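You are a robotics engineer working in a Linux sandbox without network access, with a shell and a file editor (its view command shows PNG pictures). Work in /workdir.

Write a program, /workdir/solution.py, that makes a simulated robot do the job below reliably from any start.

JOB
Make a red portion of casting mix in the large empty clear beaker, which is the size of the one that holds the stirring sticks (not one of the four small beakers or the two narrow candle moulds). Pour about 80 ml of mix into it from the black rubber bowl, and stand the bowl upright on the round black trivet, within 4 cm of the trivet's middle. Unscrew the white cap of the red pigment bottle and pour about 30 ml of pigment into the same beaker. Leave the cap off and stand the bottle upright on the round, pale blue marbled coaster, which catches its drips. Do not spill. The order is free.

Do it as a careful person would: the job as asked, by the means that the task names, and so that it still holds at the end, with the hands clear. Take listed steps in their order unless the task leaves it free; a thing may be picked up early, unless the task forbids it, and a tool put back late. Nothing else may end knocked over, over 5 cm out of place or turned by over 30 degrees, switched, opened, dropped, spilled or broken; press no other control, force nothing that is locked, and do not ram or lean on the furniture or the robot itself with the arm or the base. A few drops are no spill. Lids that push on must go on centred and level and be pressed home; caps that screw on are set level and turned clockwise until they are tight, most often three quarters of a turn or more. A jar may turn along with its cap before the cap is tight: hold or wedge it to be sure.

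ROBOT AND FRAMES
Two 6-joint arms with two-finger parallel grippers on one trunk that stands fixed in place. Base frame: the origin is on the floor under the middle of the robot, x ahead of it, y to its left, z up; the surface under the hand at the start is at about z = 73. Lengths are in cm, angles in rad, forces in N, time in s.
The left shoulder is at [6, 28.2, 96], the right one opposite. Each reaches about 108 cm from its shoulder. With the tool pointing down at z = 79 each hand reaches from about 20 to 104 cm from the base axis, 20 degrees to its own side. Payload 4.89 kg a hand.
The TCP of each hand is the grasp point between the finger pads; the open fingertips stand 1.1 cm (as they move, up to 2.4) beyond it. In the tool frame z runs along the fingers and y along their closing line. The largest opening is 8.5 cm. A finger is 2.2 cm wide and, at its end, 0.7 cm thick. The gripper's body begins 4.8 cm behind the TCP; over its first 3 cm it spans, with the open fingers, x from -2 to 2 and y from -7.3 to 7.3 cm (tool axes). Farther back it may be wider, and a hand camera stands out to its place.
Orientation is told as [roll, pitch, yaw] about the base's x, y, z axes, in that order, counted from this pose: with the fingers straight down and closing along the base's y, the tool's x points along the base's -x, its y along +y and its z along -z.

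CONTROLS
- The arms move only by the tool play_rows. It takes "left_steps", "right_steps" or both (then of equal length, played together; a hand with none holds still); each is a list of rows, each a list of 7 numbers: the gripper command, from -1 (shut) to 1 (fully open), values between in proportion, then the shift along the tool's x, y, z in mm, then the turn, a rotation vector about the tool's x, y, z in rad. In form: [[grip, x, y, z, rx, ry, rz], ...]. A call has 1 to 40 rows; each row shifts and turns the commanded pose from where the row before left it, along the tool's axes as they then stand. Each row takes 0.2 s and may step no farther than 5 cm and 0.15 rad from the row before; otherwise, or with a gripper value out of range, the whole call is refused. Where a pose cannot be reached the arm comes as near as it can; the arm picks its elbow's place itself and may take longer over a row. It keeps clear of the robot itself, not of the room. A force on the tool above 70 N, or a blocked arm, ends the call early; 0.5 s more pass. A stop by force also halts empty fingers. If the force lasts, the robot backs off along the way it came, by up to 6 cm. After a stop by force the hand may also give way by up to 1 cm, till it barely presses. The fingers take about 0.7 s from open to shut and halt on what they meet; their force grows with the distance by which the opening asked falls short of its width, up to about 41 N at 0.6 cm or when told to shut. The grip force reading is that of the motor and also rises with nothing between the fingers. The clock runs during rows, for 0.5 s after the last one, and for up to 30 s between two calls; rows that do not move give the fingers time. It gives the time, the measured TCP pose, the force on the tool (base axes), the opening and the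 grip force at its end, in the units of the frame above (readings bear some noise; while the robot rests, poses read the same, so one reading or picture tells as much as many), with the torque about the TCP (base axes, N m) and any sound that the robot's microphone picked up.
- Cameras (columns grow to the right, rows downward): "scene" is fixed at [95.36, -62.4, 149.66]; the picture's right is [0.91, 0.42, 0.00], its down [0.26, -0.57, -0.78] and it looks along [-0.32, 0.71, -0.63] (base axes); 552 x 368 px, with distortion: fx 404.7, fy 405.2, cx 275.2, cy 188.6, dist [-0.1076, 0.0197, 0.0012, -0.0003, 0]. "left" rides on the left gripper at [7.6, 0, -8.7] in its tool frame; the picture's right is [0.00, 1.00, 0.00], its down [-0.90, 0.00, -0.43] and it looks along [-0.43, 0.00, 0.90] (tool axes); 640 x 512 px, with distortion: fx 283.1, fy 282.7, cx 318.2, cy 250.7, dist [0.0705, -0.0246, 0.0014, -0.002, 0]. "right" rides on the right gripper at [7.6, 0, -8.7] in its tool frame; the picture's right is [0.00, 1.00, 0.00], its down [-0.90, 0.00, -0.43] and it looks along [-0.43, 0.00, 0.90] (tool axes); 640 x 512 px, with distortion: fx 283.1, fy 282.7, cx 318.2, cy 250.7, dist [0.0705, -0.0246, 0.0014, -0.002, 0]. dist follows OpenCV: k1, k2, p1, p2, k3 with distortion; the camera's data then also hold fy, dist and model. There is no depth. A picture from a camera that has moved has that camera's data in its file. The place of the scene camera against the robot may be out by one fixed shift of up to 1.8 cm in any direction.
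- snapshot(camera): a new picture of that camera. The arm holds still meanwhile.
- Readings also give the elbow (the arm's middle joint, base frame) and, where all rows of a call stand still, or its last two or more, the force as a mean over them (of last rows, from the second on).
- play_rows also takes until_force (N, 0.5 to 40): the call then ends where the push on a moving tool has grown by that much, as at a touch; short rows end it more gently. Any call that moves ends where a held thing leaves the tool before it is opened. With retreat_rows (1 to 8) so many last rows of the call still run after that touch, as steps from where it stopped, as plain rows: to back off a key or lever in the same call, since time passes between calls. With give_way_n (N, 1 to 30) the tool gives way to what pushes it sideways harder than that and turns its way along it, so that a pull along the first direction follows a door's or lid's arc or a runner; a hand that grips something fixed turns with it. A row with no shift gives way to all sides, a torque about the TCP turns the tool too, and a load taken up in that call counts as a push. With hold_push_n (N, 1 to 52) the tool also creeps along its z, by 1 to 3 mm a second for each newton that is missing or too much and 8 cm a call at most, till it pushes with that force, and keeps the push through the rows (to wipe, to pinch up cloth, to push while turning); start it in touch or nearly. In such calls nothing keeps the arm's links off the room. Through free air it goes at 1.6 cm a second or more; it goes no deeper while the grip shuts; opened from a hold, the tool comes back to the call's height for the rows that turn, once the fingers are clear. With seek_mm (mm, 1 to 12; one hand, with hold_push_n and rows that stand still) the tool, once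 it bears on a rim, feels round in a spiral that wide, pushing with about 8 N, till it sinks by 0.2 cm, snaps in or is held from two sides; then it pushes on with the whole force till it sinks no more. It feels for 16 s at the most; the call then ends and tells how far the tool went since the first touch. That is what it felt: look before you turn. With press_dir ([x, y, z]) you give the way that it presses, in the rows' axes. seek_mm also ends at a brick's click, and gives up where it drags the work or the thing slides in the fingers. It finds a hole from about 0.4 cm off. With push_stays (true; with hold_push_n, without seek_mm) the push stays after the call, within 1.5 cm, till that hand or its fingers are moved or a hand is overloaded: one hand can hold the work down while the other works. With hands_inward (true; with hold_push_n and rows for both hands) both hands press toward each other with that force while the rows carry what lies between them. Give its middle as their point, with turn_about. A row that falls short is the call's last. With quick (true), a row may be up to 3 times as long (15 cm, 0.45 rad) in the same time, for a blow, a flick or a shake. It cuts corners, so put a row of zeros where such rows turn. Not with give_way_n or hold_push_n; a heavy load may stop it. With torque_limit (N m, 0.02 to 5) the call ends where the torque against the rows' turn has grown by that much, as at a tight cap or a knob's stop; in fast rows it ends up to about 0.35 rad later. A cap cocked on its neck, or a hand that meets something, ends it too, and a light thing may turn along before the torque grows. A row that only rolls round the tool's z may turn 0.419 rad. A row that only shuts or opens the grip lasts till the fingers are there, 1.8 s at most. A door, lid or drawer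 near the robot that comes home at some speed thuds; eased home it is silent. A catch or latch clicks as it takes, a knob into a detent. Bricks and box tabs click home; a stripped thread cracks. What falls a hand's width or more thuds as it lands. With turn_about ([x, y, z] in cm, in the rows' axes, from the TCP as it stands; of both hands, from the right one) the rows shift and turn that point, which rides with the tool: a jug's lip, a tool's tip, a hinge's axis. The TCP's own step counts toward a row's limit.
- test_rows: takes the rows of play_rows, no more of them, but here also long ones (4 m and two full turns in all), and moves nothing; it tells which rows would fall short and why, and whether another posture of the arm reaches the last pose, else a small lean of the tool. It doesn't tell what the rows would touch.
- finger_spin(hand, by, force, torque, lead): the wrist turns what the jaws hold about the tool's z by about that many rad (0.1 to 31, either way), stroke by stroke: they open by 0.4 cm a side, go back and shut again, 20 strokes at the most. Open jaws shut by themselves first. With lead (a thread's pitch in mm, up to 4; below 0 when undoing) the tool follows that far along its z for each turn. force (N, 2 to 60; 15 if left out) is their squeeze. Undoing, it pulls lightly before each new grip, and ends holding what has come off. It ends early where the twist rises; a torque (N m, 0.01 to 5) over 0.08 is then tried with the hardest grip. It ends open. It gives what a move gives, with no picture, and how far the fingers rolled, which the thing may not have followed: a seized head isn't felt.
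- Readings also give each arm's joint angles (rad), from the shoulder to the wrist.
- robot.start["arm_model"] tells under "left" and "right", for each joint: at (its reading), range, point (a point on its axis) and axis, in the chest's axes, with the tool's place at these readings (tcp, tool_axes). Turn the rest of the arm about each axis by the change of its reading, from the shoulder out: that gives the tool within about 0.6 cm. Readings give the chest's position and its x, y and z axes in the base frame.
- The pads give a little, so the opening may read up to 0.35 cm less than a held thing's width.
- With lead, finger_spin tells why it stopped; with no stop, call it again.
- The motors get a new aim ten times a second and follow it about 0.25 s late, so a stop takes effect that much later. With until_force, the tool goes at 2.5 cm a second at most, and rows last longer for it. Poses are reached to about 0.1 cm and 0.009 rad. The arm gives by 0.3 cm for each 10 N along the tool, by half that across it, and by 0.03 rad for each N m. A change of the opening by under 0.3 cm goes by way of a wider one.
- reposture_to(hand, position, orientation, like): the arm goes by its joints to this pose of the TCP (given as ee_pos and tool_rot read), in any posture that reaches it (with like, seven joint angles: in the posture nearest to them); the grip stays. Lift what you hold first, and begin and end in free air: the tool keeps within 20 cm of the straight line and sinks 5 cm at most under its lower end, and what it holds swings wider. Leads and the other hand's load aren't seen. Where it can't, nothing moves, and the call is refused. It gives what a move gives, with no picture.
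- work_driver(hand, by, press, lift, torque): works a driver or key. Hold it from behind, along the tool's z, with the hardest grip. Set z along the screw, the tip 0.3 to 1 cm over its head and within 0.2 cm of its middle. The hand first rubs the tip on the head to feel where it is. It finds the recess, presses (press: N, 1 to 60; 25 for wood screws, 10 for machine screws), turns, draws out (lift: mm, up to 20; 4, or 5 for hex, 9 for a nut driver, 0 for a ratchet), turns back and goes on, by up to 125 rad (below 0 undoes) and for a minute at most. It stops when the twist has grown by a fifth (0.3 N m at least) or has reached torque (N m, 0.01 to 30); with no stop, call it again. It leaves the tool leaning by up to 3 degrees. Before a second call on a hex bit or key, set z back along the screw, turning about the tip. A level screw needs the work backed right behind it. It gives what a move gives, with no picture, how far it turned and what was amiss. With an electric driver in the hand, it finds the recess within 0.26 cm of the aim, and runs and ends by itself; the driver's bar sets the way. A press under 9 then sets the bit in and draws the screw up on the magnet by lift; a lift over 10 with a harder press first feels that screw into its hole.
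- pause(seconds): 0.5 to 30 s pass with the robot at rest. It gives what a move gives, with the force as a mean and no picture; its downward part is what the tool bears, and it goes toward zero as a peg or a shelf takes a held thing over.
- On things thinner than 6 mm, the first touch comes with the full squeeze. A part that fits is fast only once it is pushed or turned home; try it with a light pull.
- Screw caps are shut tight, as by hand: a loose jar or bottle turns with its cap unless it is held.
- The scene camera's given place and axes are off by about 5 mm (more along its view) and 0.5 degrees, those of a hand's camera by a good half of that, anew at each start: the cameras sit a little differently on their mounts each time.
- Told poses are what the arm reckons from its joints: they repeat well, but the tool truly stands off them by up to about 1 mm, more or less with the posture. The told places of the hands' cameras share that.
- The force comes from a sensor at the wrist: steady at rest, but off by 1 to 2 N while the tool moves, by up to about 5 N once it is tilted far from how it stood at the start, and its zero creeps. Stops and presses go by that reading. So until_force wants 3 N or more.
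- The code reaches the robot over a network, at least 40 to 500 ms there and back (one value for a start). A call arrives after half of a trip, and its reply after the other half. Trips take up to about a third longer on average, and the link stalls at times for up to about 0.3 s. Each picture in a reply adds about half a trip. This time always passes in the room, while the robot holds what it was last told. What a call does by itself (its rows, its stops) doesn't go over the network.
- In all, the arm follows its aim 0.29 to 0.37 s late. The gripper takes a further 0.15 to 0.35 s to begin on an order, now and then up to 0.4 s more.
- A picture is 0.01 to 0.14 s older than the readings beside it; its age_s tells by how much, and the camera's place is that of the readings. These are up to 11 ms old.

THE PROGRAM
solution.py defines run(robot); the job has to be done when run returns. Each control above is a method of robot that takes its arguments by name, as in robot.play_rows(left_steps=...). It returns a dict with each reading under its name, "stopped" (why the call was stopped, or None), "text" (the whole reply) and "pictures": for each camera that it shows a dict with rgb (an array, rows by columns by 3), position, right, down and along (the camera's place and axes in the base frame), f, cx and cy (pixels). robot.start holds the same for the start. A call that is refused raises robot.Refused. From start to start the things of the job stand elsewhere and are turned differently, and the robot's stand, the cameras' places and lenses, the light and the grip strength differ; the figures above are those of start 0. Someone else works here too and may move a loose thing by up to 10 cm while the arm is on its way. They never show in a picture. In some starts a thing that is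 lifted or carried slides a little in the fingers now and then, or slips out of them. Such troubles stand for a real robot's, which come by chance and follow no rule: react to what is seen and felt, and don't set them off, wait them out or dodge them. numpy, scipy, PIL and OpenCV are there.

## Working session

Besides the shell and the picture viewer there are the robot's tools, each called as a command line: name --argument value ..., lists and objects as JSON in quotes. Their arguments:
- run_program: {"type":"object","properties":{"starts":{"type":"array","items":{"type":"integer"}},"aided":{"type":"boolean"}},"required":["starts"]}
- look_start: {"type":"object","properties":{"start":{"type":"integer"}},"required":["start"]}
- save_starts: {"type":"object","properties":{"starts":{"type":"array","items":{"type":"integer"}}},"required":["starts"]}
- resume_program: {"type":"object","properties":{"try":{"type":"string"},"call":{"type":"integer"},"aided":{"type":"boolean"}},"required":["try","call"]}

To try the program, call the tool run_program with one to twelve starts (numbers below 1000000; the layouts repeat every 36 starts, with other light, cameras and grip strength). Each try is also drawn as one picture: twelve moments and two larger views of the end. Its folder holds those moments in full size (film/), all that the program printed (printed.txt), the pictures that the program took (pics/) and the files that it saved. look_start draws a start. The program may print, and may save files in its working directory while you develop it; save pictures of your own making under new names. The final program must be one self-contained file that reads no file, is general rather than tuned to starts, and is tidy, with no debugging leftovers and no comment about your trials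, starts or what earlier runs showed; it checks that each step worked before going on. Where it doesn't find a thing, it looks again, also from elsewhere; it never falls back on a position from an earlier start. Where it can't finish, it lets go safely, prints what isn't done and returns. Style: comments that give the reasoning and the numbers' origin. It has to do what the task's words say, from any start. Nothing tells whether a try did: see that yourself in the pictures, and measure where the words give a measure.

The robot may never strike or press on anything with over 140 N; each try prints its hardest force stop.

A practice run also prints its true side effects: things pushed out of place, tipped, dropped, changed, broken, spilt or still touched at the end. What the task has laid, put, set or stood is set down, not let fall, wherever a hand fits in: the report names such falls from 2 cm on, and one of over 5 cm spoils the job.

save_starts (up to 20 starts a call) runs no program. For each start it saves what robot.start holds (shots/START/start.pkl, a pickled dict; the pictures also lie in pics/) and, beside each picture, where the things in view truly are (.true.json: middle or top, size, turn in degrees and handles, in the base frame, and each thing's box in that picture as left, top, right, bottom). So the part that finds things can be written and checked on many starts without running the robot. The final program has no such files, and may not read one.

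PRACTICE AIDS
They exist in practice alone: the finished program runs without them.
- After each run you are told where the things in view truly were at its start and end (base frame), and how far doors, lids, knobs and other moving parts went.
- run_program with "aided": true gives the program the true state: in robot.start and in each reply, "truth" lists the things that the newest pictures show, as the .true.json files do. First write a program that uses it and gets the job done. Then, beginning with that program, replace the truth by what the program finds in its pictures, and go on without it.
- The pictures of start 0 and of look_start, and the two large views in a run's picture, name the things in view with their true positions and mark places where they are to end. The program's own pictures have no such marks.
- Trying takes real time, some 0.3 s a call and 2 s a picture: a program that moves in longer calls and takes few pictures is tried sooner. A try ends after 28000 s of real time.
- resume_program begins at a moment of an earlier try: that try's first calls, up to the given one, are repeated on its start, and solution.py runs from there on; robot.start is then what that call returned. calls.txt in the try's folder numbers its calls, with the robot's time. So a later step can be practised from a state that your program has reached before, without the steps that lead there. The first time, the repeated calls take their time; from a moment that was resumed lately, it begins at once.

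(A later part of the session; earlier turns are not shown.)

```bash
cd /workdir; sed -n 1,560p solution.py
```

```text
"""Makes a red portion of casting mix: 80 ml from the bowl and 30 ml of pigment go into the large beaker.

The job goes in rounds. Each round looks the bench over with both hand cameras and does the next step that is
left: pour from the bowl and stand it on the trivet; unscrew the cap; pour from the bottle and stand it on the
coaster. While one hand pours, the other reads the beaker's level. A step that goes wrong puts back what it
holds, and the next round takes it up from what is then seen.

Lengths are in cm, angles in degrees (those of the joints in rad). A pose is a 4 x 4 matrix; a thing's frame has
its origin in the middle of its foot and z up its axis.
"""

import contextlib
import functools
import itertools
from dataclasses import dataclass, replace

import cv2
import numpy as np
from scipy import ndimage
from scipy.spatial.distance import cdist
from scipy.spatial.transform import Rotation

HANDS = ("left", "right")
OTHER = {"left": "right", "right": "left"}
SIDE = {"left": 1, "right": -1}
TABLE = 73.0    # height of the work surface, from the task
WIDEST = 8.5    # largest opening of the jaws
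EMPTY = 0.1     # jaws that shut farther hold nothing; on the bowl's wall they read 0.3 to 0.5
CAMERA = (7.6, 0, -8.7)    # a hand camera's place in the tool frame


class Failed(Exception):
    """A step could not be done; the message says why."""


class Blocked(Failed):
    """There is no room for a move, so it was not begun."""


class Moved(Failed):
    """A thing has been found somewhere else than the step was planned for."""


# ---------------------------------------------------------------- geometry

Y, Z = np.eye(3)[1:]
FINGERS_DOWN = np.diag([-1.0, 1, -1, 1])
inv = np.linalg.inv


def shift(x=0.0, y=0.0, z=0.0):
    pose = np.eye(4)
    pose[:3, 3] = x, y, z
    return pose


def turn(degrees):
    """The pose that turns about a vector by the vector's length."""
    pose = np.eye(4)
    pose[:3, :3] = cv2.Rodrigues(np.radians(np.asarray(degrees, float)))[0]
    return pose


def turn_of(pose):
    return np.degrees(Rotation.from_matrix(pose[:3, :3]).as_rotvec())


def pitched(degrees):
    """The tool pointing along x and so far below level, its camera under it."""
    return turn((degrees - 90) * Y) @ FINGERS_DOWN


def moved(pose, points):
    return np.asarray(points, float) @ pose[:3, :3].T + pose[:3, 3]


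def norm(vectors):
    return np.linalg.norm(vectors, axis=-1)


def apart(pose, other):
    """The distance between two places, seen from above."""
    return norm((pose - other)[:2, 3])


def best(options):
    return max(options, key=lambda option: option[0])


def rings(profile, count=72):
    """Points on the circles (radius, height) about the z axis."""
    angle = np.linspace(0, 2 * np.pi, count, endpoint=False)
    return np.vstack([np.c_[r * np.cos(angle), r * np.sin(angle), np.full(count, h)] for r, h in profile])


# -------------------------------------------------------------- the things

# Every thing is round, so its shape is one or more convex parts, each a list of
# circles (radius, height over its foot), measured in close pictures.
BODY = [(3.05, 0.0), (3.35, 0.4), (3.38, 6.25), (3.15, 6.8), (1.95, 7.95)]
SHAPES = {
    "bowl": [[(3.1, 0.0), (3.9, 1.0), (4.75, 2.4), (5.23, 3.3), (5.58, 4.2), (6.12, 6.4), (6.6, 8.7)]],
    "trivet": [[(7.2, 0.7), (7.2, 1.3)]],
    "capped bottle": [BODY, [(2.12, 8.75), (2.12, 10.28)]],
    "bottle": [BODY, [(1.76, 8.5), (1.76, 10.0)]],
    "cap": [[(2.12, 0.0), (2.12, 1.53)]],
    "coaster": [[(4.3, 0.1), (4.3, 0.95)]],
    "beaker": [[(3.0, 0.05), (3.13, 0.3), (3.64, 9.6)], [(3.77, 9.72)]],
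    "scale": [[(8.5, 0.0), (8.5, 2.9)]],    # the circle round its square pan
}


# ------------------------------------------------------------------ seeing

def ramp(value, low, high):
    return np.clip((value - low) / (high - low), 0, 1)


def finger_parts(width):
    """Corners of the gripper's parts that its own camera sees (tool frame)."""
    y, tip = width / 2, 2.4 - 1.3 * (width / WIDEST) ** 3
    pad = [(1.1, y, tip), (1.1, y + 0.8, tip), (1.1, y, tip - 3.9), (1.1, y + 1.6, tip - 3.9)]
    links = [(1.4, y, tip - 3.9), (1.4, y + 2.6, tip - 4.1), (1.9, 0.6, -7.5), (1.4, 7.3, -7.2)]
    palm = [(1.4, 0, -4.8), (1.4, 1.9, -4.8), (3.7, 0, -7.5), (3.7, 3.7, -7.5)]
    return [np.array([(a * x, side * y, z) for x, y, z in part for a in (1, -1)])
            for part in (pad, links, palm) for side in (1, -1)]


class View:
    """A hand camera's picture without its distortion, and what is hidden in it."""

    def __init__(self, picture, camera):
        self.camera = camera
        self.lens = np.array([[picture["f"], 0, picture["cx"]],
                              [0, picture.get("fy", picture["f"]), picture["cy"]], [0, 0, 1]])
        self.told = np.eye(4)
        self.told[:3] = np.column_stack([picture[key] for key in ("right", "down", "along", "position")])
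        rgb = np.asarray(picture["rgb"], np.uint8)
        distortion = np.array(picture.get("dist", [0] * 5), float)
        self.rgb = cv2.GaussianBlur(cv2.undistort(rgb.astype(np.float32), self.lens, distortion), (0, 0), 0.7)
        frame = cv2.undistort(np.ones(rgb.shape[:2], np.uint8), self.lens, distortion)
        self.shown = cv2.erode(frame, np.ones((7, 7)), borderValue=0)
        # On a log scale an edge is as strong in the shade as in the light.
        self.log = np.log(self.rgb + 20)
        self.tints = {}

    def matrix(self):
        return self.lens @ inv(self.told @ self.camera.mount)[:3]

    def pixels(self, points):
        spots = moved(self.matrix(), points)
        return spots[..., :2] / np.maximum(spots[..., 2:], 0.3)

    def hide(self, points, margin=10):
        """Marks what lies behind a convex body as unseen."""
        if moved(self.matrix(), points)[:, 2].max() > 1:
            hull = cv2.convexHull(self.pixels(points).astype(np.int32))
            cv2.fillConvexPoly(self.shown, hull, 0)
            cv2.polylines(self.shown, [hull], True, 0, 2 * margin)

    def tint(self, name):
        """How well each pixel has this look, from 0 to 1, judged against the table's colour."""
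        if not self.tints:
            red, green, blue = cv2.split(self.rgb / self.camera.grey)
            top, low = np.maximum.reduce([red, green, blue]), np.minimum.reduce([red, green, blue])
            colour = (top - low) / (top + 0.1)
            pale = ramp(top, 0.4, 0.6) * ramp(colour, 0.45, 0.3)
            # Marbling is pale blue and pale yellow side by side.
            hue = (blue - red) / (top + 0.1) * cv2.erode(pale, np.ones((3, 3)))
            mottle = np.abs(hue - cv2.GaussianBlur(hue, (0, 0), 4))
            self.tints = {
                "dark": ramp(top, 0.7, 0.45) * ramp(colour, 0.45, 0.3),
                "pale": pale,
                "strong": 1 - pale,
                "green": ramp((green - red) / (top + 0.1), 0.15, 0.3),
                "red": ramp((red - green) / (top + 0.1), 0.3, 0.45) * ramp((green - blue) / (top + 0.1), 0.3, 0.15),
                "marbled": ramp(cv2.blur(mottle, (7, 7)), 0.012, 0.04) * pale,
            }
        return self.tints[name]


def sample(image, pixels):
    flat = pixels.reshape(-1, pixels.shape[-2], 2).astype(np.float32)
    return cv2.remap(image, flat, None, cv2.INTER_LINEAR).reshape(pixels.shape[:-1] + image.shape[2:])


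@dataclass
class Camera:
    """What is learnt of a hand camera: how it sits off its told place, and the table's colour in it."""
    mount: np.ndarray
    grey: np.ndarray = None


class Chart:
    """Several views laid over a level grid. Only what truly is at a height coincides there."""

    def __init__(self, views, low, high, step=0.25):
        self.views, self.low, self.step = views, np.array(low, float), step
        self.size = tuple(((np.array(high) - low) / step).astype(int))
        self.places = self.low + step * np.moveaxis(np.indices(self.size), 0, -1)

    def lay(self, view, image, z):
        cells = np.array([[0, self.step, self.low[0]], [self.step, 0, self.low[1]], [0, 0, z], [0, 0, 1]])
        return cv2.warpPerspective(image, view.matrix() @ cells, self.size[::-1],
                                   flags=cv2.INTER_LINEAR | cv2.WARP_INVERSE_MAP)

    def shown(self, view, z):
        depth = view.matrix()[2]
        ahead = depth[0] * self.places[:, :1, 0] + depth[2] * z + depth[3] > 3 - depth[1] * self.places[:1, :, 1]
        return self.lay(view, view.shown, z) * ahead

    def cue(self, look, radius, z):
        """For each place, how much of the circle round it has this look, or is an edge."""
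        span = np.arange(-int(radius / self.step) - 3, int(radius / self.step) + 4) * self.step
        offset = span[:, None] + 1j * span
        circle = np.exp(-0.5 * ((abs(offset) - radius) / (0.7 * self.step)) ** 2)
        circle /= circle.sum()
        kernels = [circle * wave(2 * np.angle(offset)) for wave in (np.cos, np.sin)] if look == "edge" else [circle]
        totals, count = np.zeros((len(kernels), *self.size), np.float32), np.zeros(self.size, np.float32)
        for view in self.views:
            if look == "edge":
                # Doubling the angle drops an edge's sign and dividing drops its strength, down to that of
                # the grain: so a clear rim counts like a black one.
                flat = self.lay(view, view.log, z)
                dx, dy = (cv2.Sobel(flat, -1, *order, scale=1 / (8 * self.step)) for order in ((0, 1), (1, 0)))
                xx, yy, xy = (cv2.transform(a * b, np.ones((1, 3))) for a, b in ((dx, dx), (dy, dy), (dx, dy)))
                values = np.array([xx - yy, 2 * xy]) / (xx + yy + 0.001)
            else:
                values = self.lay(view, view.tint(look), z)
            shown = self.shown(view, z)
            totals += values * shown
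            count += shown
        # The extra count keeps a chance match in a single view's corner from winning.
        doubt = 0.1 + 0.12 * min(len(self.views), 10) * (look == "edge")
        return (sum(cv2.filter2D(total, -1, kernel) for total, kernel in zip(totals, kernels))
                / (cv2.filter2D(count, -1, circle) + doubt))

    def peaks(self, score, least, count=1):
        score, found = score.copy(), []
        while len(found) < count and score.max() > least:
            found.append((score.max(), self.places[np.unravel_index(score.argmax(), self.size)]))
            score[norm(self.places - found[-1][1]) < 5] = 0
        return found


def outline(view, pose, shape):
    """The curves that a thing shows in a view: its silhouette and its top circle, in its own frame."""
    curves, fronts = [], []
    for part in shape[::-1]:
        points = rings(part)
        pixels = view.pixels(moved(pose, points)).astype(np.float32)
        hull = cv2.convexHull(pixels, returnPoints=False)[:, 0]
        loops = [points[hull]]
        if not fronts and len(part) > 1 and moved(inv(pose), view.told[:3, 3])[2] > part[-1][1] + 4:
            loops.append(rings(part[-1:]))
        for loop in loops:
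            loop = np.vstack([loop, loop[:1]])
            length = np.r_[0, np.cumsum(norm(np.diff(view.pixels(moved(pose, loop)), axis=0)))]
            even = np.linspace(0, length[-1], int(np.clip(length[-1] / 2, 12, 300)), endpoint=False)
            curves.append((np.column_stack([np.interp(even, length, axis) for axis in loop.T]), list(fronts)))
        fronts.append(pixels[hull])
    return curves


def edges_near(view, pose, shape, reach):
    """For points of the outline, the strongest edge within reach (cm), as rows of point, normal, pixel."""
    found = []
    for points, fronts in outline(view, pose, shape):
        pixels = view.pixels(moved(pose, points))
        tangent = np.roll(pixels, -1, 0) - np.roll(pixels, 1, 0)
        normal = tangent[:, ::-1] * [1, -1] / (norm(tangent)[:, None] + 1e-9)
        span = int(np.clip(reach * view.lens[0, 0] / norm(moved(pose, points) - view.told[:3, 3]).mean(), 2, 40)) + 1
        steps = np.arange(-span - 1, span + 2)
        across = pixels[:, None] + steps[:, None] * normal[:, None]
        usable = sample(view.shown, across)[:, span - 2:span + 5].all(1)
        for front in fronts:
            usable &= [cv2.pointPolygonTest(front, tuple(pixel), True) < -2 for pixel in pixels]
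        values = sample(view.log, across)
        # Averaging along the curve lifts a faint rim out of the grain and wipes out edges that cross it.
        slope = ndimage.uniform_filter1d(values[:, 2:] - values[:, :-2], 7, axis=0, mode="wrap")
        strength = norm(slope) * sample(view.shown, across)[:, 1:-1]
        peak = 1 + (strength * np.exp(-(steps[1:-1] / span) ** 2))[:, 1:-1].argmax(1)
        before, at, after = (strength[np.arange(len(peak)), peak + k] for k in (-1, 0, 1))
        offset = peak - span + 0.5 * (before - after) / (before - 2 * at + after - 1e-9)
        offset[(at <= before) | (at <= after) | (at < 0.012)] = 1000   # no edge: too far off to count
        found.append(np.c_[points, normal, pixels + offset[:, None] * normal][usable])
    return np.vstack(found)


def misses(view, pose, edges):
    return ((view.pixels(moved(pose, edges[:, :3])) - edges[:, 5:]) * edges[:, 3:5]).sum(1)


def support(views, pose, shape):
    """The share of the outline along which the strongest edge nearby is the outline's own."""
    hits = np.concatenate([abs(misses(view, pose, edges_near(view, pose, shape, 0.8)))
                           < 0.4 + 0.1 * view.lens[0, 0] / norm(pose[:3, 3] - view.told[:3, 3]) for view in views])
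    return hits.sum() / (len(hits) + 20)


def fit(views, things, spread, reaches=(1.0, 0.6, 0.3, 0.2)):
    """Finds the numbers for which the outlines lie on the pictures' edges.

    things(numbers) gives (pose, shape) pairs; spread is how far from 0 each number is expected.
    """
    spread = np.array(spread, float)
    scaled = np.zeros(len(spread))

    def all_misses(scaled):
        poses = [pose for pose, _ in things(scaled * spread)]
        return np.concatenate([misses(view, poses[k], edges) for view, k, edges in matches])

    for reach in reaches:
        matches = [(view, k, edges_near(view, pose, shape, reach))
                   for k, (pose, shape) in enumerate(things(scaled * spread)) for view in views]
        miss = all_misses(scaled)
        slopes = np.column_stack([all_misses(scaled + nudge) - miss for nudge in 0.01 * np.eye(len(spread))]) / 0.01
        change = np.zeros(len(spread))
        for _ in range(8):
            # Cauchy weights shed edges of other things; about ten neighbours err alike, hence 0.1.
            weighted = slopes.T * 0.1 / (1 + ((miss + slopes @ change) / (0.4 + 3 * reach)) ** 2)
            change = -np.linalg.solve(weighted @ slopes + np.eye(len(spread)), weighted @ miss + scaled)
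        scaled += change
    return [pose for pose, _ in things(scaled * spread)]


# What tells each thing from the rest: circles (look, radius, height) whose shares are multiplied.
CUES = {
    "bowl": [("edge", 6.6, 8.7), ("dark", 6.1, 8.7), ("pale", 2, 4.5), ("dark", 3, 0)],
    "trivet": [("edge", 7.2, 1.1), ("dark", 6.4, 1.3), ("dark", 3, 1.3), ("pale", 9, 0.5)],
    "capped bottle": [("edge", 2.1, 10.2), ("red", 2.8, 6.3), ("pale", 1.2, 10.2)],
    "bottle": [("edge", 3.3, 6.2), ("red", 2.8, 6.3), ("red", 1.0, 9.5)],
    "coaster": [("edge", 4.3, 0.8), ("marbled", 3.2, 1), ("marbled", 1.5, 1), ("pale", 6, 0.5)],
    "beaker": [("edge", 3.72, 9.7), ("edge", 3.05, 0.1), ("pale", 3, 8), ("pale", 3, 8)],
}
# What else stands on the bench: its cues, about half of the score that they reach, how many to look for,
# and the radius and height to keep off.
CLUTTER = {
    "display": ([("dark", 4.5, 2.7), ("green", 1, 2.6)], 0.25, 1, 7.0, 3.0),
    "jug": ([("edge", 4.6, 13.9), ("edge", 4.6, 13.9), ("edge", 5.7, 0.1), ("dark", 3.5, 13.5)], 0.02, 1, 6.5, 14.0),
    "pail": ([("edge", 10.1, 0.1), ("edge", 11.4, 16.5), ("edge", 10.8, 10)], 0.008, 1, 13.0, 20.0),
    "sticks": ([("marbled", 2, 5), ("marbled", 2.5, 9), ("marbled", 3.2, 12.5)], 0.17, 3, 6.0, 14.5),
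    "bottles": ([("edge", 2.1, 10.2), ("strong", 2.8, 6.3), ("pale", 1.2, 10.2)], 0.2, 3, 3.5, 10.3),
    "small beakers": ([("edge", 2.8, 7.2), ("edge", 2.3, 0.1), ("pale", 2, 5)], 0.05, 4, 3.2, 7.5),
    "moulds": ([("edge", 2.7, 10), ("edge", 2.8, 0.1), ("pale", 2, 5)], 0.07, 2, 3.4, 10.3),
}
# A true outline has a support of 0.4 to 0.9; a chance one has about 0.2, and seldom up to 0.4.
LIKELY, SURE = 0.33, 0.44
STILL = 1.2    # cm; a shift this small needs no new plan


def candidates(chart, name, foot, count):
    score = np.prod([np.maximum(chart.cue(look, r, foot + h), 0) for look, r, h in CUES[name]], axis=0)
    return [(value, shift(*place, foot)) for value, place in chart.peaks(score, 0.015, count)]


def settle(views, name, pose):
    """Moves an upright thing onto its outline in the views: (support, pose)."""
    # Some play in height takes up what error is left in the camera's place; a low view would turn it into distance.
    fitted = fit(views, lambda by: [(shift(*by) @ pose, SHAPES[name])], [0.7, 0.7, 0.1], (0.7, 0.4, 0.25))[0]
    return support(views, fitted, SHAPES[name]), shift(*fitted[:2, 3], pose[2, 3])


def feet(name):
    """The heights at which a thing may stand: the bowl on the scale or the trivet, the bottle on the coaster."""
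    return TABLE + np.array({"bowl": (2.9, 1.4, 0), "bottle": (0, 1.0)}.get(name, (0,)))


def search(chart, name):
    """The likeliest place of a thing on the chart, or None."""
    guesses = sorted((guess for foot in feet(name) for guess in candidates(chart, name, foot, 5)),
                     key=lambda guess: -guess[0])
    rated = [(score, *settle(chart.views, name, pose)) for score, pose in guesses[:5] if score > guesses[0][0] / 3]
    # A match far to one side, where only one hand reaches, is the less likely. So rated, the empty beaker,
    # the faintest thing, comes to about 0.01, and the other beakers and the moulds to 0.002 at most.
    return best([(score * share ** 3 / (1 + (pose[1, 3] / 50) ** 4), pose)
                 for score, share, pose in rated if share > LIKELY] + [(0.004, None)])[1]


def confirm(view, name, last, least):
    """The exact place of a thing if it still stands at last, else None."""
    share, pose = settle([view], name, last)
    return pose if share > least and apart(pose, last) < STILL else None


def track(views, name, last):
    """The place of a thing that may have been moved by 10 cm since it stood at last, or None."""
    half = 12 + np.vstack(SHAPES[name])[:, 0].max()
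    found = search(Chart(views, last[:2, 3] - half, last[:2, 3] + half), name)
    share, pose = best(settle(views, name, pose) for pose in (last, found) if pose is not None)
    return pose if share > LIKELY else None


def in_hand(views, name, tool, grasp):
    """The tool's pose in the frame of the thing that it holds, last known as grasp.

    None if the first view, which is the hand's own, does not bear it out."""
    def trial(swing, sag, spread, reaches):
        start = turn(swing * Y) @ inv(grasp) @ shift(z=-sag)
        pose = fit(views, lambda by: [(tool @ shift(*by[:3]) @ turn(by[3:]) @ start, SHAPES[name])], spread, reaches)[0]
        return support(views, pose, SHAPES[name]), pose

    kept = trial(0, 0, [0.15, 0.15, 0.15, 1, 1, 1], (0.5, 0.3, 0.15))
    # Between the pads a thing can slide along x and z, and swing about y.
    slid = best(trial(swing, sag, [0.6, 0.15, 0.6, 3, 6, 3], (2.0, 1.2, 0.6, 0.3, 0.15))
                for swing, sag in ((0, 0), (-15, 0), (15, 0), (0, 1.3), (0, 2.6)))
    # Tilt and distance look alike in an outline, so the looser fit has to be clearly the better one.
    _, pose = slid if slid[0] > max(kept[0] + 0.12, SURE) else kept
    return inv(pose) @ tool if support(views[:1], pose, SHAPES[name]) > SURE else None


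def is_open(views, place):
    """Whether the bottle's mouth looks red from above, not white."""
    mouth = moved(place, rings([(0.8, 10.1)]))
    seen = [[sample(image, view.pixels(mouth)) for image in (view.tint("red"), view.shown)] for view in views]
    return sum(((red - 0.4) * shown).sum() for red, shown in seen) > 0


def calibrate(chart, cameras):
    """Learns the table's colour in each camera, and the mounts with which all views agree on the plainest things."""
    for camera in cameras:
        seen = np.vstack([view.rgb[view.shown > 0][::16] for view in chart.views if view.camera is camera])
        camera.grey, camera.mount = np.percentile(seen, 60, axis=0).astype(np.float32), np.eye(4)
    marks = {name: pose for name in ("trivet", "bowl", "capped bottle", "coaster")
             for _, pose in candidates(chart, name, feet(name)[0], 1)}

    def things(numbers):
        for camera, six in zip(cameras, numbers[:12].reshape(2, 6)):
            camera.mount = shift(*six[:3]) @ turn(six[3:])
        return [(shift(*by) @ marks[name], SHAPES[name]) for name, by in zip(marks, numbers[12:].reshape(-1, 2))]
    if marks:
        # The task gives the mounts' errors as about 0.3 cm and 0.3 degrees.
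        fit(chart.views, things, [0.3] * 12 + [1] * 2 * len(marks), (1.5, 1.0, 0.6, 0.3, 0.2))


def find_clutter(chart):
    posts = []
    for cues, least, count, radius, height in CLUTTER.values():
        score = np.prod([np.maximum(chart.cue(look, r, TABLE + h), 0) for look, r, h in cues], axis=0)
        posts += [(*place, radius, TABLE + height) for _, place in chart.peaks(score, least, count)]
    return posts


# The heights of the beaker's printed marks, and the ml that they stand for.
MARKS = ([0.1, 1.75, 3.33, 4.83, 6.27], [0, 50, 100, 150, 200])


def read_level(view, place, expected):
    """The ml in the beaker, seen from the side; None if no level stands out."""
    pose = fit([view], lambda by: [(shift(*by) @ place, SHAPES["beaker"])], [0.15, 0.15, 0.2], (0.5, 0.3, 0.15))[0]
    toward = view.told[:2, 3] - pose[:2, 3]
    heights = np.arange(-0.2, 7, 0.02)[:, None]
    radii = 3.0 + 0.055 * heights
    score = 1
    # The surface shows as two arcs, on the near wall and on the far one; marks and glints match one at the most.
    for side in (0, np.pi):
        angles = np.arctan2(toward[1], toward[0]) + side + np.linspace(-1, 1, 80)
        wall = np.dstack(np.broadcast_arrays(radii * np.cos(angles), radii * np.sin(angles), heights))
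        colours = sample(view.log, view.pixels(moved(pose, wall))) @ np.array([[1, 1, 1], [1, 1, -2], [1, -1, 0]]).T
        step = np.median(ndimage.gaussian_filter(colours, (4, 3, 0), (1, 0, 0)), axis=1)
        score = score * norm(step / (np.median(abs(step), axis=0) + 5e-5))
    levels = np.interp(heights[:, 0], *MARKS)
    # The beaker's bottom shows as two such arcs too.
    likely = score * (abs(levels - expected) < 30)
    peak = likely.argmax()
    clear = likely[peak] > 2 * likely[abs(levels - levels[peak]) > 12].max()
    return levels[peak] if clear else None


# ------------------------------------------------------------ the arm's body

# Lengths as robot.start["arm_model"] gives them, for the right arm; the left one is its mirror image.
SHOULDER = np.array([6.0, -42.0, 96.0])
UPPER_ARM, FOREARM, WRIST_ASIDE, WRIST_LINK, WRIST_TO_TCP = 42.5, 39.2, 13.4, 10.0, 24.2
# The joints' ranges, cut to where the arm keeps off the trunk and the wrist off its singular pose.
JOINTS_LOW = np.array([-2.0, -0.9, 0.0, -1.0, 0.3, -3.0])
JOINTS_HIGH = np.array([2.0, 1.9, 2.75, 4.6, 2.85, 3.0])
BLOCKED = -10.0    # the room of a pose that cannot be reached
AMPLE = 4.0        # more room than this is no better


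def solve_arm(hand, pose):
    """The joint angles for a tool pose, and balls (x, y, z, radius) that wrap the arm; None out of reach."""
    mirror = np.array([1, -SIDE[hand], 1])
    tool_x, tool_z, tcp = pose[:3, [0, 2, 3]].T * mirror
    wrist = tcp - WRIST_TO_TCP * tool_z - SHOULDER
    if norm(wrist[:2]) < WRIST_ASIDE + 5:
        return None
    swing = np.arctan2(wrist[1], wrist[0]) - np.arcsin(WRIST_ASIDE / norm(wrist[:2]))
    out, aside = np.array([[np.cos(swing), np.sin(swing), 0], [-np.sin(swing), np.cos(swing), 0]])
    slant = np.arctan2(-tool_z[2], tool_z @ out)
    link = np.sin(slant) * out + np.cos(slant) * Z
    hinge = wrist - WRIST_LINK * link - WRIST_ASIDE * aside
    if norm(hinge) > UPPER_ARM + FOREARM - 0.3:
        return None
    bend = np.arccos(max(-1, (hinge @ hinge - UPPER_ARM ** 2 - FOREARM ** 2) / (2 * UPPER_ARM * FOREARM)))
    lean = np.arctan2(hinge @ out, hinge[2]) - np.arctan2(FOREARM * np.sin(bend), UPPER_ARM + FOREARM * np.cos(bend))
    joints = np.array([swing, lean, bend, lean + bend + np.pi / 2 - slant, np.arccos(tool_z @ aside),
                       np.arctan2(np.linalg.det([tool_x, link, tool_z]), -link @ tool_x)])
    if (joints < JOINTS_LOW).any() or (joints > JOINTS_HIGH).any():
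        return None
    elbow, step = UPPER_ARM * (np.sin(lean) * out + np.cos(lean) * Z), WRIST_ASIDE * aside
    # The links (from, to, radius, number of balls), as thick as test_rows finds them where the two arms meet.
    # The housings of the elbow and the wrist run on past their joints.
    links = [(0 * step, step, 6.5, 3), (step, elbow + step, 6, 7), (0.9 * elbow + step, elbow + 1.3 * step, 8, 2),
             (elbow, hinge, 4.8, 8), (hinge - 2 * aside, hinge + step, 4.8, 3),
             (hinge + step - 2 * link, wrist, 4.3, 3), (wrist - 2 * tool_z, wrist + 4 * tool_z, 4.3, 2)]
    return joints, np.array([[*(SHOULDER + a + (b - a) * k / (n - 1)) * mirror, radius]
                             for a, b, radius, n in links for k in range(n)])


def hand_balls(pose, width):
    """Balls that wrap the gripper, its camera and the box on its back, as the other hand's camera shows them."""
    y = width / 2
    finger = [(y + 0.4, 0.6, 1.2), (y + 0.5, -1.2, 1.2), (y + 1.3, -3.2, 1.9), (y / 2 + 3.3, -6.3, 2.0), (2.5, -7, 2.3)]
    balls = np.array([(0, side * y, z, radius) for y, z, radius in finger for side in (1, -1)]
                     + [(0, 0, -10.5, 3.9), (0, 0, -14, 3.9), (0, 0, -18, 4.7),
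                        (8.3, 0, -10.1, 2.0), (5.5, 0, -11, 1.7), (-3.8, 0, -10.4, 2.5)])
    return np.c_[moved(pose, balls[:, :3]), balls[:, 3]]


def limbs(balls):
    """The arm's balls among these: the gripper's are smaller."""
    return balls[balls[:, 3] > 4]


def underside(balls):
    return (balls[:, 2] - balls[:, 3]).min()


def gap(balls, others):
    return (cdist(balls[:, :3], others[:, :3]) - balls[:, 3:] - others[:, 3]).min()


def gap_to_posts(balls, posts):
    """The least distance from balls to upright cylinders (x, y, radius, top)."""
    posts = np.array(list(posts)).reshape(-1, 4)
    beside, over = cdist(balls[:, :2], posts[:, :2]) - posts[:, 2], balls[:, 2:3] - posts[:, 3]
    distance = np.hypot(np.maximum(beside, 0), np.maximum(over, 0)) + np.minimum(np.maximum(beside, over), 0)
    return (distance - balls[:, 3:]).min(initial=99)


def arm_balls(hand, pose, width):
    arm = solve_arm(hand, pose)
    return np.vstack([hand_balls(pose, width)] + ([arm[1]] if arm else []))


# An idle arm waits high up on its own side.
PARKED = {hand: shift(45, 50 * SIDE[hand], 107) @ pitched(90) for hand in HANDS}
PARKED_BALLS = {hand: arm_balls(hand, PARKED[hand], WIDEST) for hand in HANDS}


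# ------------------------------------------------------------- the vessels

@dataclass
class Load:
    """How a thing is held."""
    name: str
    grasps: list        # tool poses in its frame, the best liked first
    opening: float      # of the jaws on the way in
```

```bash
cd /workdir; sed -n 560,960p solution.py
```

```text
    opening: float      # of the jaws on the way in
    thickness: tuple    # the range of the opening's reading when it is held
    balls: list         # (x, y, z, radius) that wrap it


@dataclass
class Vessel(Load):
    """A load that is poured from, toward its x."""
    rest: str           # what it is stood on in the end
    leeway: float       # how far from that thing's middle
    portion: float      # ml to pour
    lip: tuple          # the point of its rim over which the liquid runs
    fall: float         # the lip's height over the beaker's rim that leaves its wall 1 cm clear of the rim
    # These two follow from its shape and how full it is. They size the dips; the beaker's level decides.
    onset: float        # the tilt at which the liquid reaches the lip
    ml_per_degree: float


# The bowl is wider than the jaws, so its rim is pinched, the fingers along its wall, which leans out by
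# 14.5 degrees. Leaning the hand along the rim lets it reach a far beaker.
BOWL = Vessel(
    name="bowl", opening=3.5, thickness=(EMPTY, 1.3),
    grasps=[shift(-6.25, 0, 7.75 + abs(lean) / 100) @ turn(-14.5 * Y) @ turn(side * Z) @ pitched(90 - lean)
            for lean in (0, 20, -20, 35, -35) for side in (90, -90)],
    balls=[(0, 0, 4.5, 5.3)] + [(*point, 2.4) for point in rings([(4.6, 7.4)], 10)],
    rest="trivet", leeway=3.0, portion=80, lip=(6.45, 0, 8.75), fall=3.6, onset=42.8, ml_per_degree=8.8)
# The bottle is gripped round its body, from above at a slant. The fingers stop short of its axis, since they
# come forward as they shut, and go as low as keeps the palm off its top and the camera off the table.
# Gripping it askew to the pour lets it reach a far beaker.
BOTTLE = Vessel(
    name="bottle", opening=WIDEST, thickness=(6.2, 7.2),
    grasps=[turn(skew * Z) @ shift(-0.4, 0, height) @ pitched(pitch)
            for skew in (0, 30, -30, 50, -50) for pitch, height in ((55, 5.8), (45, 5.2), (35, 4.8))],
    balls=[(0, 0, 2.4, 3.9), (0, 0, 5, 3.7), (0, 0, 8.6, 2.4)],
    rest="coaster", leeway=1.2, portion=30, lip=(1.7, 0, 10.0), fall=4.0, onset=77.0, ml_per_degree=4.8)
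CAPPED = replace(BOTTLE, name="capped bottle", grasps=[shift(z=0.4) @ grasp for grasp in BOTTLE.grasps[:3]])
# The fingertips end at the cap's lower edge.
CAP = Load(name="cap", opening=5.6, thickness=(3.8, 4.5), grasps=[shift(z=2.25) @ pitched(90)],
           balls=[(0, 0, 0.8, 2.3)])
CAP_GRASP = shift(z=8.75) @ CAP.grasps[0]    # in the bottle's frame
# While the cap is turned the holding hand lies flat enough to leave the other hand room over it.
STEADYING = shift(-0.5, 0, 4.8) @ pitched(35)
STROKE = 30     # degrees to either side; farther, and the fingers would meet the holding hand
WAY_IN = shift(-2, 0, 8)    # from here a hand comes in: over a vessel's top, and along the bowl's wall
# The watching hand's camera is 22 cm from the beaker and 12 cm up, and looks 20 degrees down.
WATCHING = shift(-10.5, 0, 11.2) @ pitched(45)
BRINK = 8    # degrees short of the onset at which a vessel waits over the beaker


def tilted(vessel, degrees):
    """The vessel's pose in the beaker's frame. As it tips, its lip closes in on a point just short of the axis."""
    # It starts far enough back and up for its foot to clear the rim, 9.8 cm high, and is there before anything runs.
    away = max(0.0, 1 - degrees / (vessel.onset - BRINK / 2))
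    return (shift(-1.0 - 5 * away, 0, 9.8 + vessel.fall + 8.5 * away)
            @ turn(degrees * Y) @ shift(*-np.array(vessel.lip)))


def headings(pose, step=15):
    return [shift(*pose[:3, 3]) @ turn(degrees * Z) for degrees in range(0, 360, step)]


# ---------------------------------------------------------------- planning

class Planner:
    """Chooses the poses and ways that leave the arms the most room."""

    def __init__(self):
        self.places = {}     # the job's things: name -> pose of its foot
        self.clutter = []    # all else that stands about, as cylinders
        self.chance = 0.0    # the share of a choice left to the dice, so that a plan that fails is not kept to
        self.dice = np.random.default_rng(0)

    def post(self, name):
        radius, height = np.vstack(SHAPES[name]).max(0)
        return (*self.places[name][:2, 3], radius, self.places[name][2, 3] + height)

    def top(self, name):
        x, y, _, z = self.post(name)
        return shift(x, y, z)

    def room(self, hand, poses, width, close=(), load=None):
        """The least room (cm) along these poses, and the balls swept. Things in close are neared on purpose."""
        swept, last = [], None
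        for pose in poses:
            arm = solve_arm(hand, pose)
            if arm is None or (last is not None and abs(arm[0] - last).max() > 2):
                return BLOCKED, None
            last, gripper = arm[0], hand_balls(pose, width)
            if gap(gripper, arm[1][:-8]) < 2:    # the last eight balls are the wrist's
                return BLOCKED, None
            swept += [arm[1], gripper]
        body = swept = np.vstack(swept)
        if load is not None:
            swept = np.vstack([body] + [np.c_[moved(pose, load[:, :3]), load[:, 3]] for pose in poses])
        posts = self.clutter + [self.post(name) for name in self.places if name not in close]
        # The trunk's beam runs under both shoulders.
        beam = [(6, y, 12, 81) for y in range(-50, 51, 10)]
        return min(gap_to_posts(swept, posts + beam), underside(limbs(body)) - TABLE,
                   gap(swept, PARKED_BALLS[OTHER[hand]]) - 1), swept

    def worth(self, room, hand, pose):
        """Room counts until it is ample; beyond that, an arm near the middle of its ranges is preferred."""
        if room == BLOCKED:
            return room
        joints = solve_arm(hand, pose)[0]
        # A nearly straight elbow leaves no reach for corrections, which counts like a want of room.
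        useful = min(room, AMPLE, 7 * joints[2])
        return useful - self.chance * self.dice.random() * max(useful, 0) + 0.02 * min(room, 10) - 0.05 * abs(joints[5])

    def stand(self, hand, vessel, grasp, place, close=()):
        """The best heading for taking the vessel up at a place, or putting it down there: (worth, pose)."""
        def rate(pose):
            room, _ = self.room(hand, [pose @ WAY_IN @ grasp, pose @ grasp], vessel.opening, (vessel.name, *close))
            return self.worth(room, hand, pose @ grasp), pose
        return best(map(rate, headings(place, 10)))

    def pair(self, hand, first, second):
        """The best two of (pose, tool pose, room, swept), for this hand and the other: (worth, pose, pose)."""
        def shortlist(hand, options):
            rated = [(self.worth(room, hand, tool), pose, swept) for pose, tool, room, swept in options]
            return [option for option in rated if option[0] > -1]
        top = (BLOCKED, None, None)
        for (a, pose_a, swept_a), (b, pose_b, swept_b) in itertools.product(shortlist(hand, first),
                                                                             shortlist(OTHER[hand], second)):
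            worth = 0.9 * min(a, b) + 0.1 * max(a, b)
            if worth > top[0]:
                top = best([top, (min(worth, gap(swept_a, swept_b) - 1), pose_a, pose_b)])
        return top

    def pouring(self, hand, vessel, grasp):
        """The beaker's frames for the hand that pours and the hand that watches: (worth, pose, pose)."""
        steepest = vessel.onset + vessel.portion / vessel.ml_per_degree + 5
        pours, watches = [], []
        for frame in headings(self.places["beaker"]):
            tools = [frame @ tilted(vessel, degrees) @ grasp for degrees in np.linspace(0, steepest, 4)]
            pours.append((frame, tools[-1], *self.room(hand, tools, vessel.thickness[1], ("beaker", vessel.name),
                                                       load_balls(vessel, grasp))))
            tools = [shift(z=10) @ frame @ WATCHING, frame @ WATCHING]
            watches.append((frame, tools[-1], *self.room(OTHER[hand], tools, WIDEST, (vessel.name,))))
        return self.pair(hand, pours, watches)

    def uncapping(self, place):
        """The hand that holds the bottle, and the bottle's frames for it and the other: (worth, hand, pose, pose)."""
        options = [(BLOCKED, None, None, None)]
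        for hand, frame in itertools.product(HANDS, headings(place, 10)):
            tools = [frame @ WAY_IN @ STEADYING, frame @ STEADYING]
            room, _ = self.room(hand, tools, WIDEST, (CAPPED.name,))
            if room < -1:
                continue
            holder = arm_balls(hand, tools[-1], WIDEST)
            for turned in (frame @ turn(180 * Z), frame.copy()):
                strokes = [turned @ turn(degrees * Z) @ CAP_GRASP for degrees in (-STROKE, STROKE)]
                free, swept = self.room(OTHER[hand], strokes + [shift(z=12) @ strokes[-1], shift(z=12) @ strokes[0]],
                                        CAP.opening, (CAPPED.name,))
                if free > -1:
                    # The two grippers work close together, but always alike; so each is checked against the other arm.
                    between = min(gap(holder, limbs(swept)), gap(limbs(holder), swept)) - 1.5
                    options.append((min(self.worth(min(room, between), hand, tools[-1]),
                                        self.worth(free, OTHER[hand], strokes[0])), hand, frame, turned))
        return best(options)

    def free_spots(self, leave_out):
        """Bare places between the job's things, hence surely on the table; the barest first, 6 cm apart."""
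        hull = cv2.convexHull(np.array([pose[:2, 3] for pose in self.places.values()], np.float32))
        posts = np.array(self.clutter + [self.post(name) for name in self.places if name != leave_out])
        grid = np.array([spot for spot in itertools.product(range(30, 95, 2), range(-46, 47, 2))
                         if cv2.pointPolygonTest(hull, spot, True) > -2]).reshape(-1, 2)
        bare, spots = (cdist(grid, posts[:, :2]) - posts[:, 2]).min(1), []
        for k in np.argsort(-bare):
            spot = shift(*grid[k], TABLE)
            if bare[k] > 5 and all(apart(spot, other) >= 6 for other in spots):
                spots.append(spot)
        return spots

    def cap_spot(self, hand):
        """A place for the cap, rather away from the beaker, round which both hands will work: (worth, pose)."""
        options = [self.stand(hand, CAP, CAP.grasps[0], spot) for spot in self.free_spots(CAP.name)[:8]]
        return best([(worth + 0.02 * min(25, apart(pose, self.places["beaker"])), pose) for worth, pose in options]
                    + [(BLOCKED, None)])

    def raised(self, hand, pose, load, floor):
        """The pose lifted until hand and load are over floor, and drawn in where that is out of reach."""
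        balls = hand_balls(pose, WIDEST)
        if load is not None:
            balls = np.vstack([balls, np.c_[moved(pose, load[:, :3]), load[:, 3]]])
        pose = shift(z=max(0, floor - underside(balls))) @ pose
        inward = SHOULDER[:2] * [1, -SIDE[hand]] - pose[:2, 3]
        for _ in range(8):
            if solve_arm(hand, pose) is None:
                pose = shift(*inward / norm(inward)) @ pose
        return pose

    def route(self, hand, start, goal, width, load, close, other):
        """A way up, across and down, as (room, legs); other are the balls of the other arm."""
        top = (BLOCKED, None)
        for floor, detour, extra in itertools.product((TABLE + 17, TABLE + 25, TABLE + 35),
                                                      ((0, 0), (-12, 0), (15, 0), (0, 15), (0, -15)), (0, 1)):
            high, over = self.raised(hand, start, load, floor), self.raised(hand, goal, load, floor)
            legs = [leg(start, high), leg(high, over, detour, extra), leg(over, goal)]
            poses = [way(part) for way, count in zip(legs, (3, 16, 3)) for part in np.linspace(0, 1, count)]
            room, swept = self.room(hand, poses[1:-1], width, close, load)
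            if room > top[0]:
                top = best([top, (min(room, gap(swept, other) - 1), legs)])
            if top[0] > 2:
                break
        return top


def feasible(plan, purpose):
    """What a plan chose, if it leaves any room. The balls are generous, so a slight overlap is no touch."""
    if plan[0] < -0.5:
        raise Blocked(f"there is no room to {purpose}")
    return plan[1:]


def load_balls(load, grasp):
    balls = np.array(load.balls, float)
    return np.c_[moved(inv(grasp), balls[:, :3]), balls[:, 3]]


def leg(start, goal, detour=(0, 0), long_way=False):
    """The pose along a move, as a function of 0..1. The turn about the vertical is kept apart from the
    rest, so that what is upright at both ends stays so, and so that it can go the other way round."""
    quaternion = Rotation.from_matrix(goal[:3, :3] @ start[:3, :3].T).as_quat()
    swing = (np.degrees(2 * np.arctan2(quaternion[2], quaternion[3])) + 180) % 360 - 180
    rest = turn_of(inv(start) @ turn(-swing * Z) @ goal)
    swing -= long_way * np.copysign(360, swing)

    def at(part):
        pose = turn(part * swing * Z) @ start @ turn(part * rest)
        pose[:3, 3] = start[:3, 3] + part * (goal[:3, 3] - start[:3, 3]) + 4 * part * (1 - part) * np.r_[detour, 0]
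        return pose
    return at


# ------------------------------------------------------------------ moving

# Paces as (cm, degrees) a row.
FAST, CARRYING, CAREFUL, LIFTING, FEELING = (4.5, 8.0), (3.0, 6.0), (1.5, 3.0), (0.5, 3.0), (0.15, 1.0)


def steps(way, pace):
    """Poses for the rows of a move. It starts and ends at half pace, so that liquid does not slosh."""
    nudges = [inv(way(part)) @ way(part + 0.01) for part in (0, 0.5, 0.99)]
    length = 100 * max(max(norm(nudge[:3, 3]) / pace[0], norm(turn_of(nudge)) / pace[1]) for nudge in nudges)
    if length < 0.01:
        return []
    shares = np.cumsum([0.5] + [1] * int(length) + [0.5])
    return [way(part) for part in shares / shares[-1]]


class Arms:
    """The robot, in poses instead of rows."""

    def __init__(self, robot):
        self.robot, self.reply = robot, robot.start
        self.opening = dict.fromkeys(HANDS, WIDEST)    # what the jaws were last told

    def pose(self, hand):
        pose = shift(*self.reply[f"{hand}_ee_pos"])
        pose[:3, :3] = Rotation.from_euler("xyz", self.reply[f"{hand}_tool_rot"]).as_matrix()
        return pose @ FINGERS_DOWN

    def width(self, hand):
        return self.reply[f"{hand}_grip_width"]

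    def balls(self, hand):
        return arm_balls(hand, self.pose(hand), self.width(hand))

    def play(self, paths, settle=0, start=None, **options):
        """Takes each hand through its poses, then lets it settle for some rows. Returns why it stopped, if it did.

        Rows count from the commanded pose. In free air that is the measured one; else give it as start."""
        count = max(map(len, paths.values())) + settle
        rows = {}
        for hand, path in paths.items():
            poses = [self.pose(hand) if start is None else start, *path]
            poses += poses[-1:] * (count - len(path))
            nudges = [inv(a) @ b for a, b in zip(poses, poses[1:])]
            rows[f"{hand}_steps"] = [np.r_[2 * self.opening[hand] / WIDEST - 1, 10 * nudge[:3, 3],
                                           np.radians(turn_of(nudge))].tolist() for nudge in nudges]
        for first in range(0, count, 40):
            self.reply = self.robot.play_rows(**{key: part[first:first + 40] for key, part in rows.items()}, **options)
            if self.reply["stopped"]:
                return self.reply["stopped"]
        return None

    def follow(self, paths, settle=2, **options):
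        """Like play, for a move that has to get to its end."""
        stopped = self.play(paths, settle, **options)
        if stopped:
            raise Failed(f"a move was stopped: {stopped}")
        for hand, path in paths.items():
            if path:
                miss = inv(path[-1]) @ self.pose(hand)
                if norm(miss[:3, 3]) > 1.2 or norm(turn_of(miss)) > 4:
                    raise Failed(f"the {hand} hand did not get to its pose")

    def move(self, hand, *goals, pace=CAREFUL, **options):
        starts = (self.pose(hand), *goals)
        self.follow({hand: [pose for a, b in zip(starts, goals) for pose in steps(leg(a, b), pace)]}, **options)

    def jaws(self, hand, opening):
        self.opening[hand] = opening
        self.play({hand: []}, settle=1)

    def grips(self, hand, load):
        return load.thickness[0] < self.width(hand) < load.thickness[1]

    def feel(self, hand, rise):
        """Creeps up or down by so many cm. Returns whether something held the hand back."""
        pose = self.pose(hand)
        # The force reads up to 2 N off while the tool moves.
        return bool(self.play({hand: steps(leg(pose, shift(z=rise) @ pose), FEELING)}, until_force=4))

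    def wait(self, seconds):
        self.reply = self.robot.pause(seconds=seconds)


# ----------------------------------------------------------------- the job

# Stops (x, y, heading) of the left hand for looking the bench over; the right hand mirrors them. Together
# they show every place within reach in two pictures or more. The second round is for what the first misses.
SURVEYS = [[(49, 36, -75), (36, 20, -25), (31, 24, 0), (48, 36, 40), (64, 14, 0), (84, 16, 25), (82, 32, -70)],
           [(42, 16, 10), (58, 30, 15), (74, 15, -20), (80, 24, 50), (68, 38, -45)]]
BUMP = 12    # N; a hand that meets more than this on its way in has hit something


def again_if_moved(step):
    def persistent(*arguments):
        for _ in range(3):
            with contextlib.suppress(Moved):
                return step(*arguments)
        return step(*arguments)
    return persistent


class Job:
    def __init__(self, robot):
        self.arms, self.planner = Arms(robot), Planner()
        self.places = self.planner.places
        self.cameras = {hand: Camera(np.eye(4)) for hand in HANDS}
        self.held = {}                                      # hand -> (load, the tool's pose in its frame)
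        self.poured = {BOWL.name: 0.0, BOTTLE.name: 0.0}    # ml from each vessel
        self.level = 0.0                                    # ml in the beaker
        self.stood = set()                                  # the vessels that have been set down on their rest

    # -- looking

    def look(self, hand):
        view = View(self.arms.robot.snapshot(camera=hand)["pictures"][hand], self.cameras[hand])
        for part in finger_parts(self.arms.width(hand)):
            view.hide(moved(self.arms.pose(hand), part))
        return view

    def look_past_load(self, hand):
        view = self.look(hand)
        if hand in self.held:
            load, grasp = self.held[hand]
            view.hide(moved(self.arms.pose(hand) @ inv(grasp), rings(np.vstack(SHAPES[load.name]))), 4)
        return view

    def survey(self):
        """Looks the whole bench over with both hands, and notes where everything stands."""
        views = []
        for stops in SURVEYS:
            self.arms.opening = dict.fromkeys(HANDS, WIDEST)
            for x, y, heading in stops:
                self.both({hand: shift(x, y * side, 105) @ turn(heading * side * Z) @ pitched(90)
                           for hand, side in SIDE.items()})
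                views += [self.look(hand) for hand in HANDS]
            self.both(PARKED)
            missing = self.take_stock(Chart(views, (12, -75), (122, 75), 0.3))
            if not missing:
                return
        raise Failed(f"the {missing[0]} is nowhere to be seen standing")

    def take_stock(self, chart):
        """Finds the job's things and the clutter on the chart. Returns the names of those not found."""
        if not self.places:
            calibrate(chart, self.cameras.values())
        bottle = BOTTLE.name if BOTTLE.name in self.places else CAPPED.name
        found = {}
        for name in ("bowl", bottle, "beaker", "trivet", "coaster"):
            last = self.places.get(name)
            on_top = found.get({"trivet": "bowl", "coaster": bottle}.get(name))
            if last is not None and on_top is not None and apart(on_top, last) < 4:
                found[name] = last    # mostly hidden, and it was looked at just before it was covered
            elif last is not None:
                found[name] = track(chart.views, name, last)
            if found.get(name) is None:
                found[name] = search(chart, name)
        missing = [name for name, place in found.items() if place is None]
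        if not missing:
            self.places.update(found)
            self.places[BOTTLE.name if is_open(chart.views, found[bottle]) else CAPPED.name] = self.places.pop(bottle)
            # The scale's pan is hidden under the bowl at first.
            self.places.setdefault("scale", shift(*found["bowl"][:2, 3], TABLE))
            known = np.array([self.planner.post(name) for name in self.places if name != "scale"])
            self.planner.clutter = [post for post in find_clutter(chart)
                                    if (norm(known[:, :2] - post[:2]) > known[:, 2]).all()]
```

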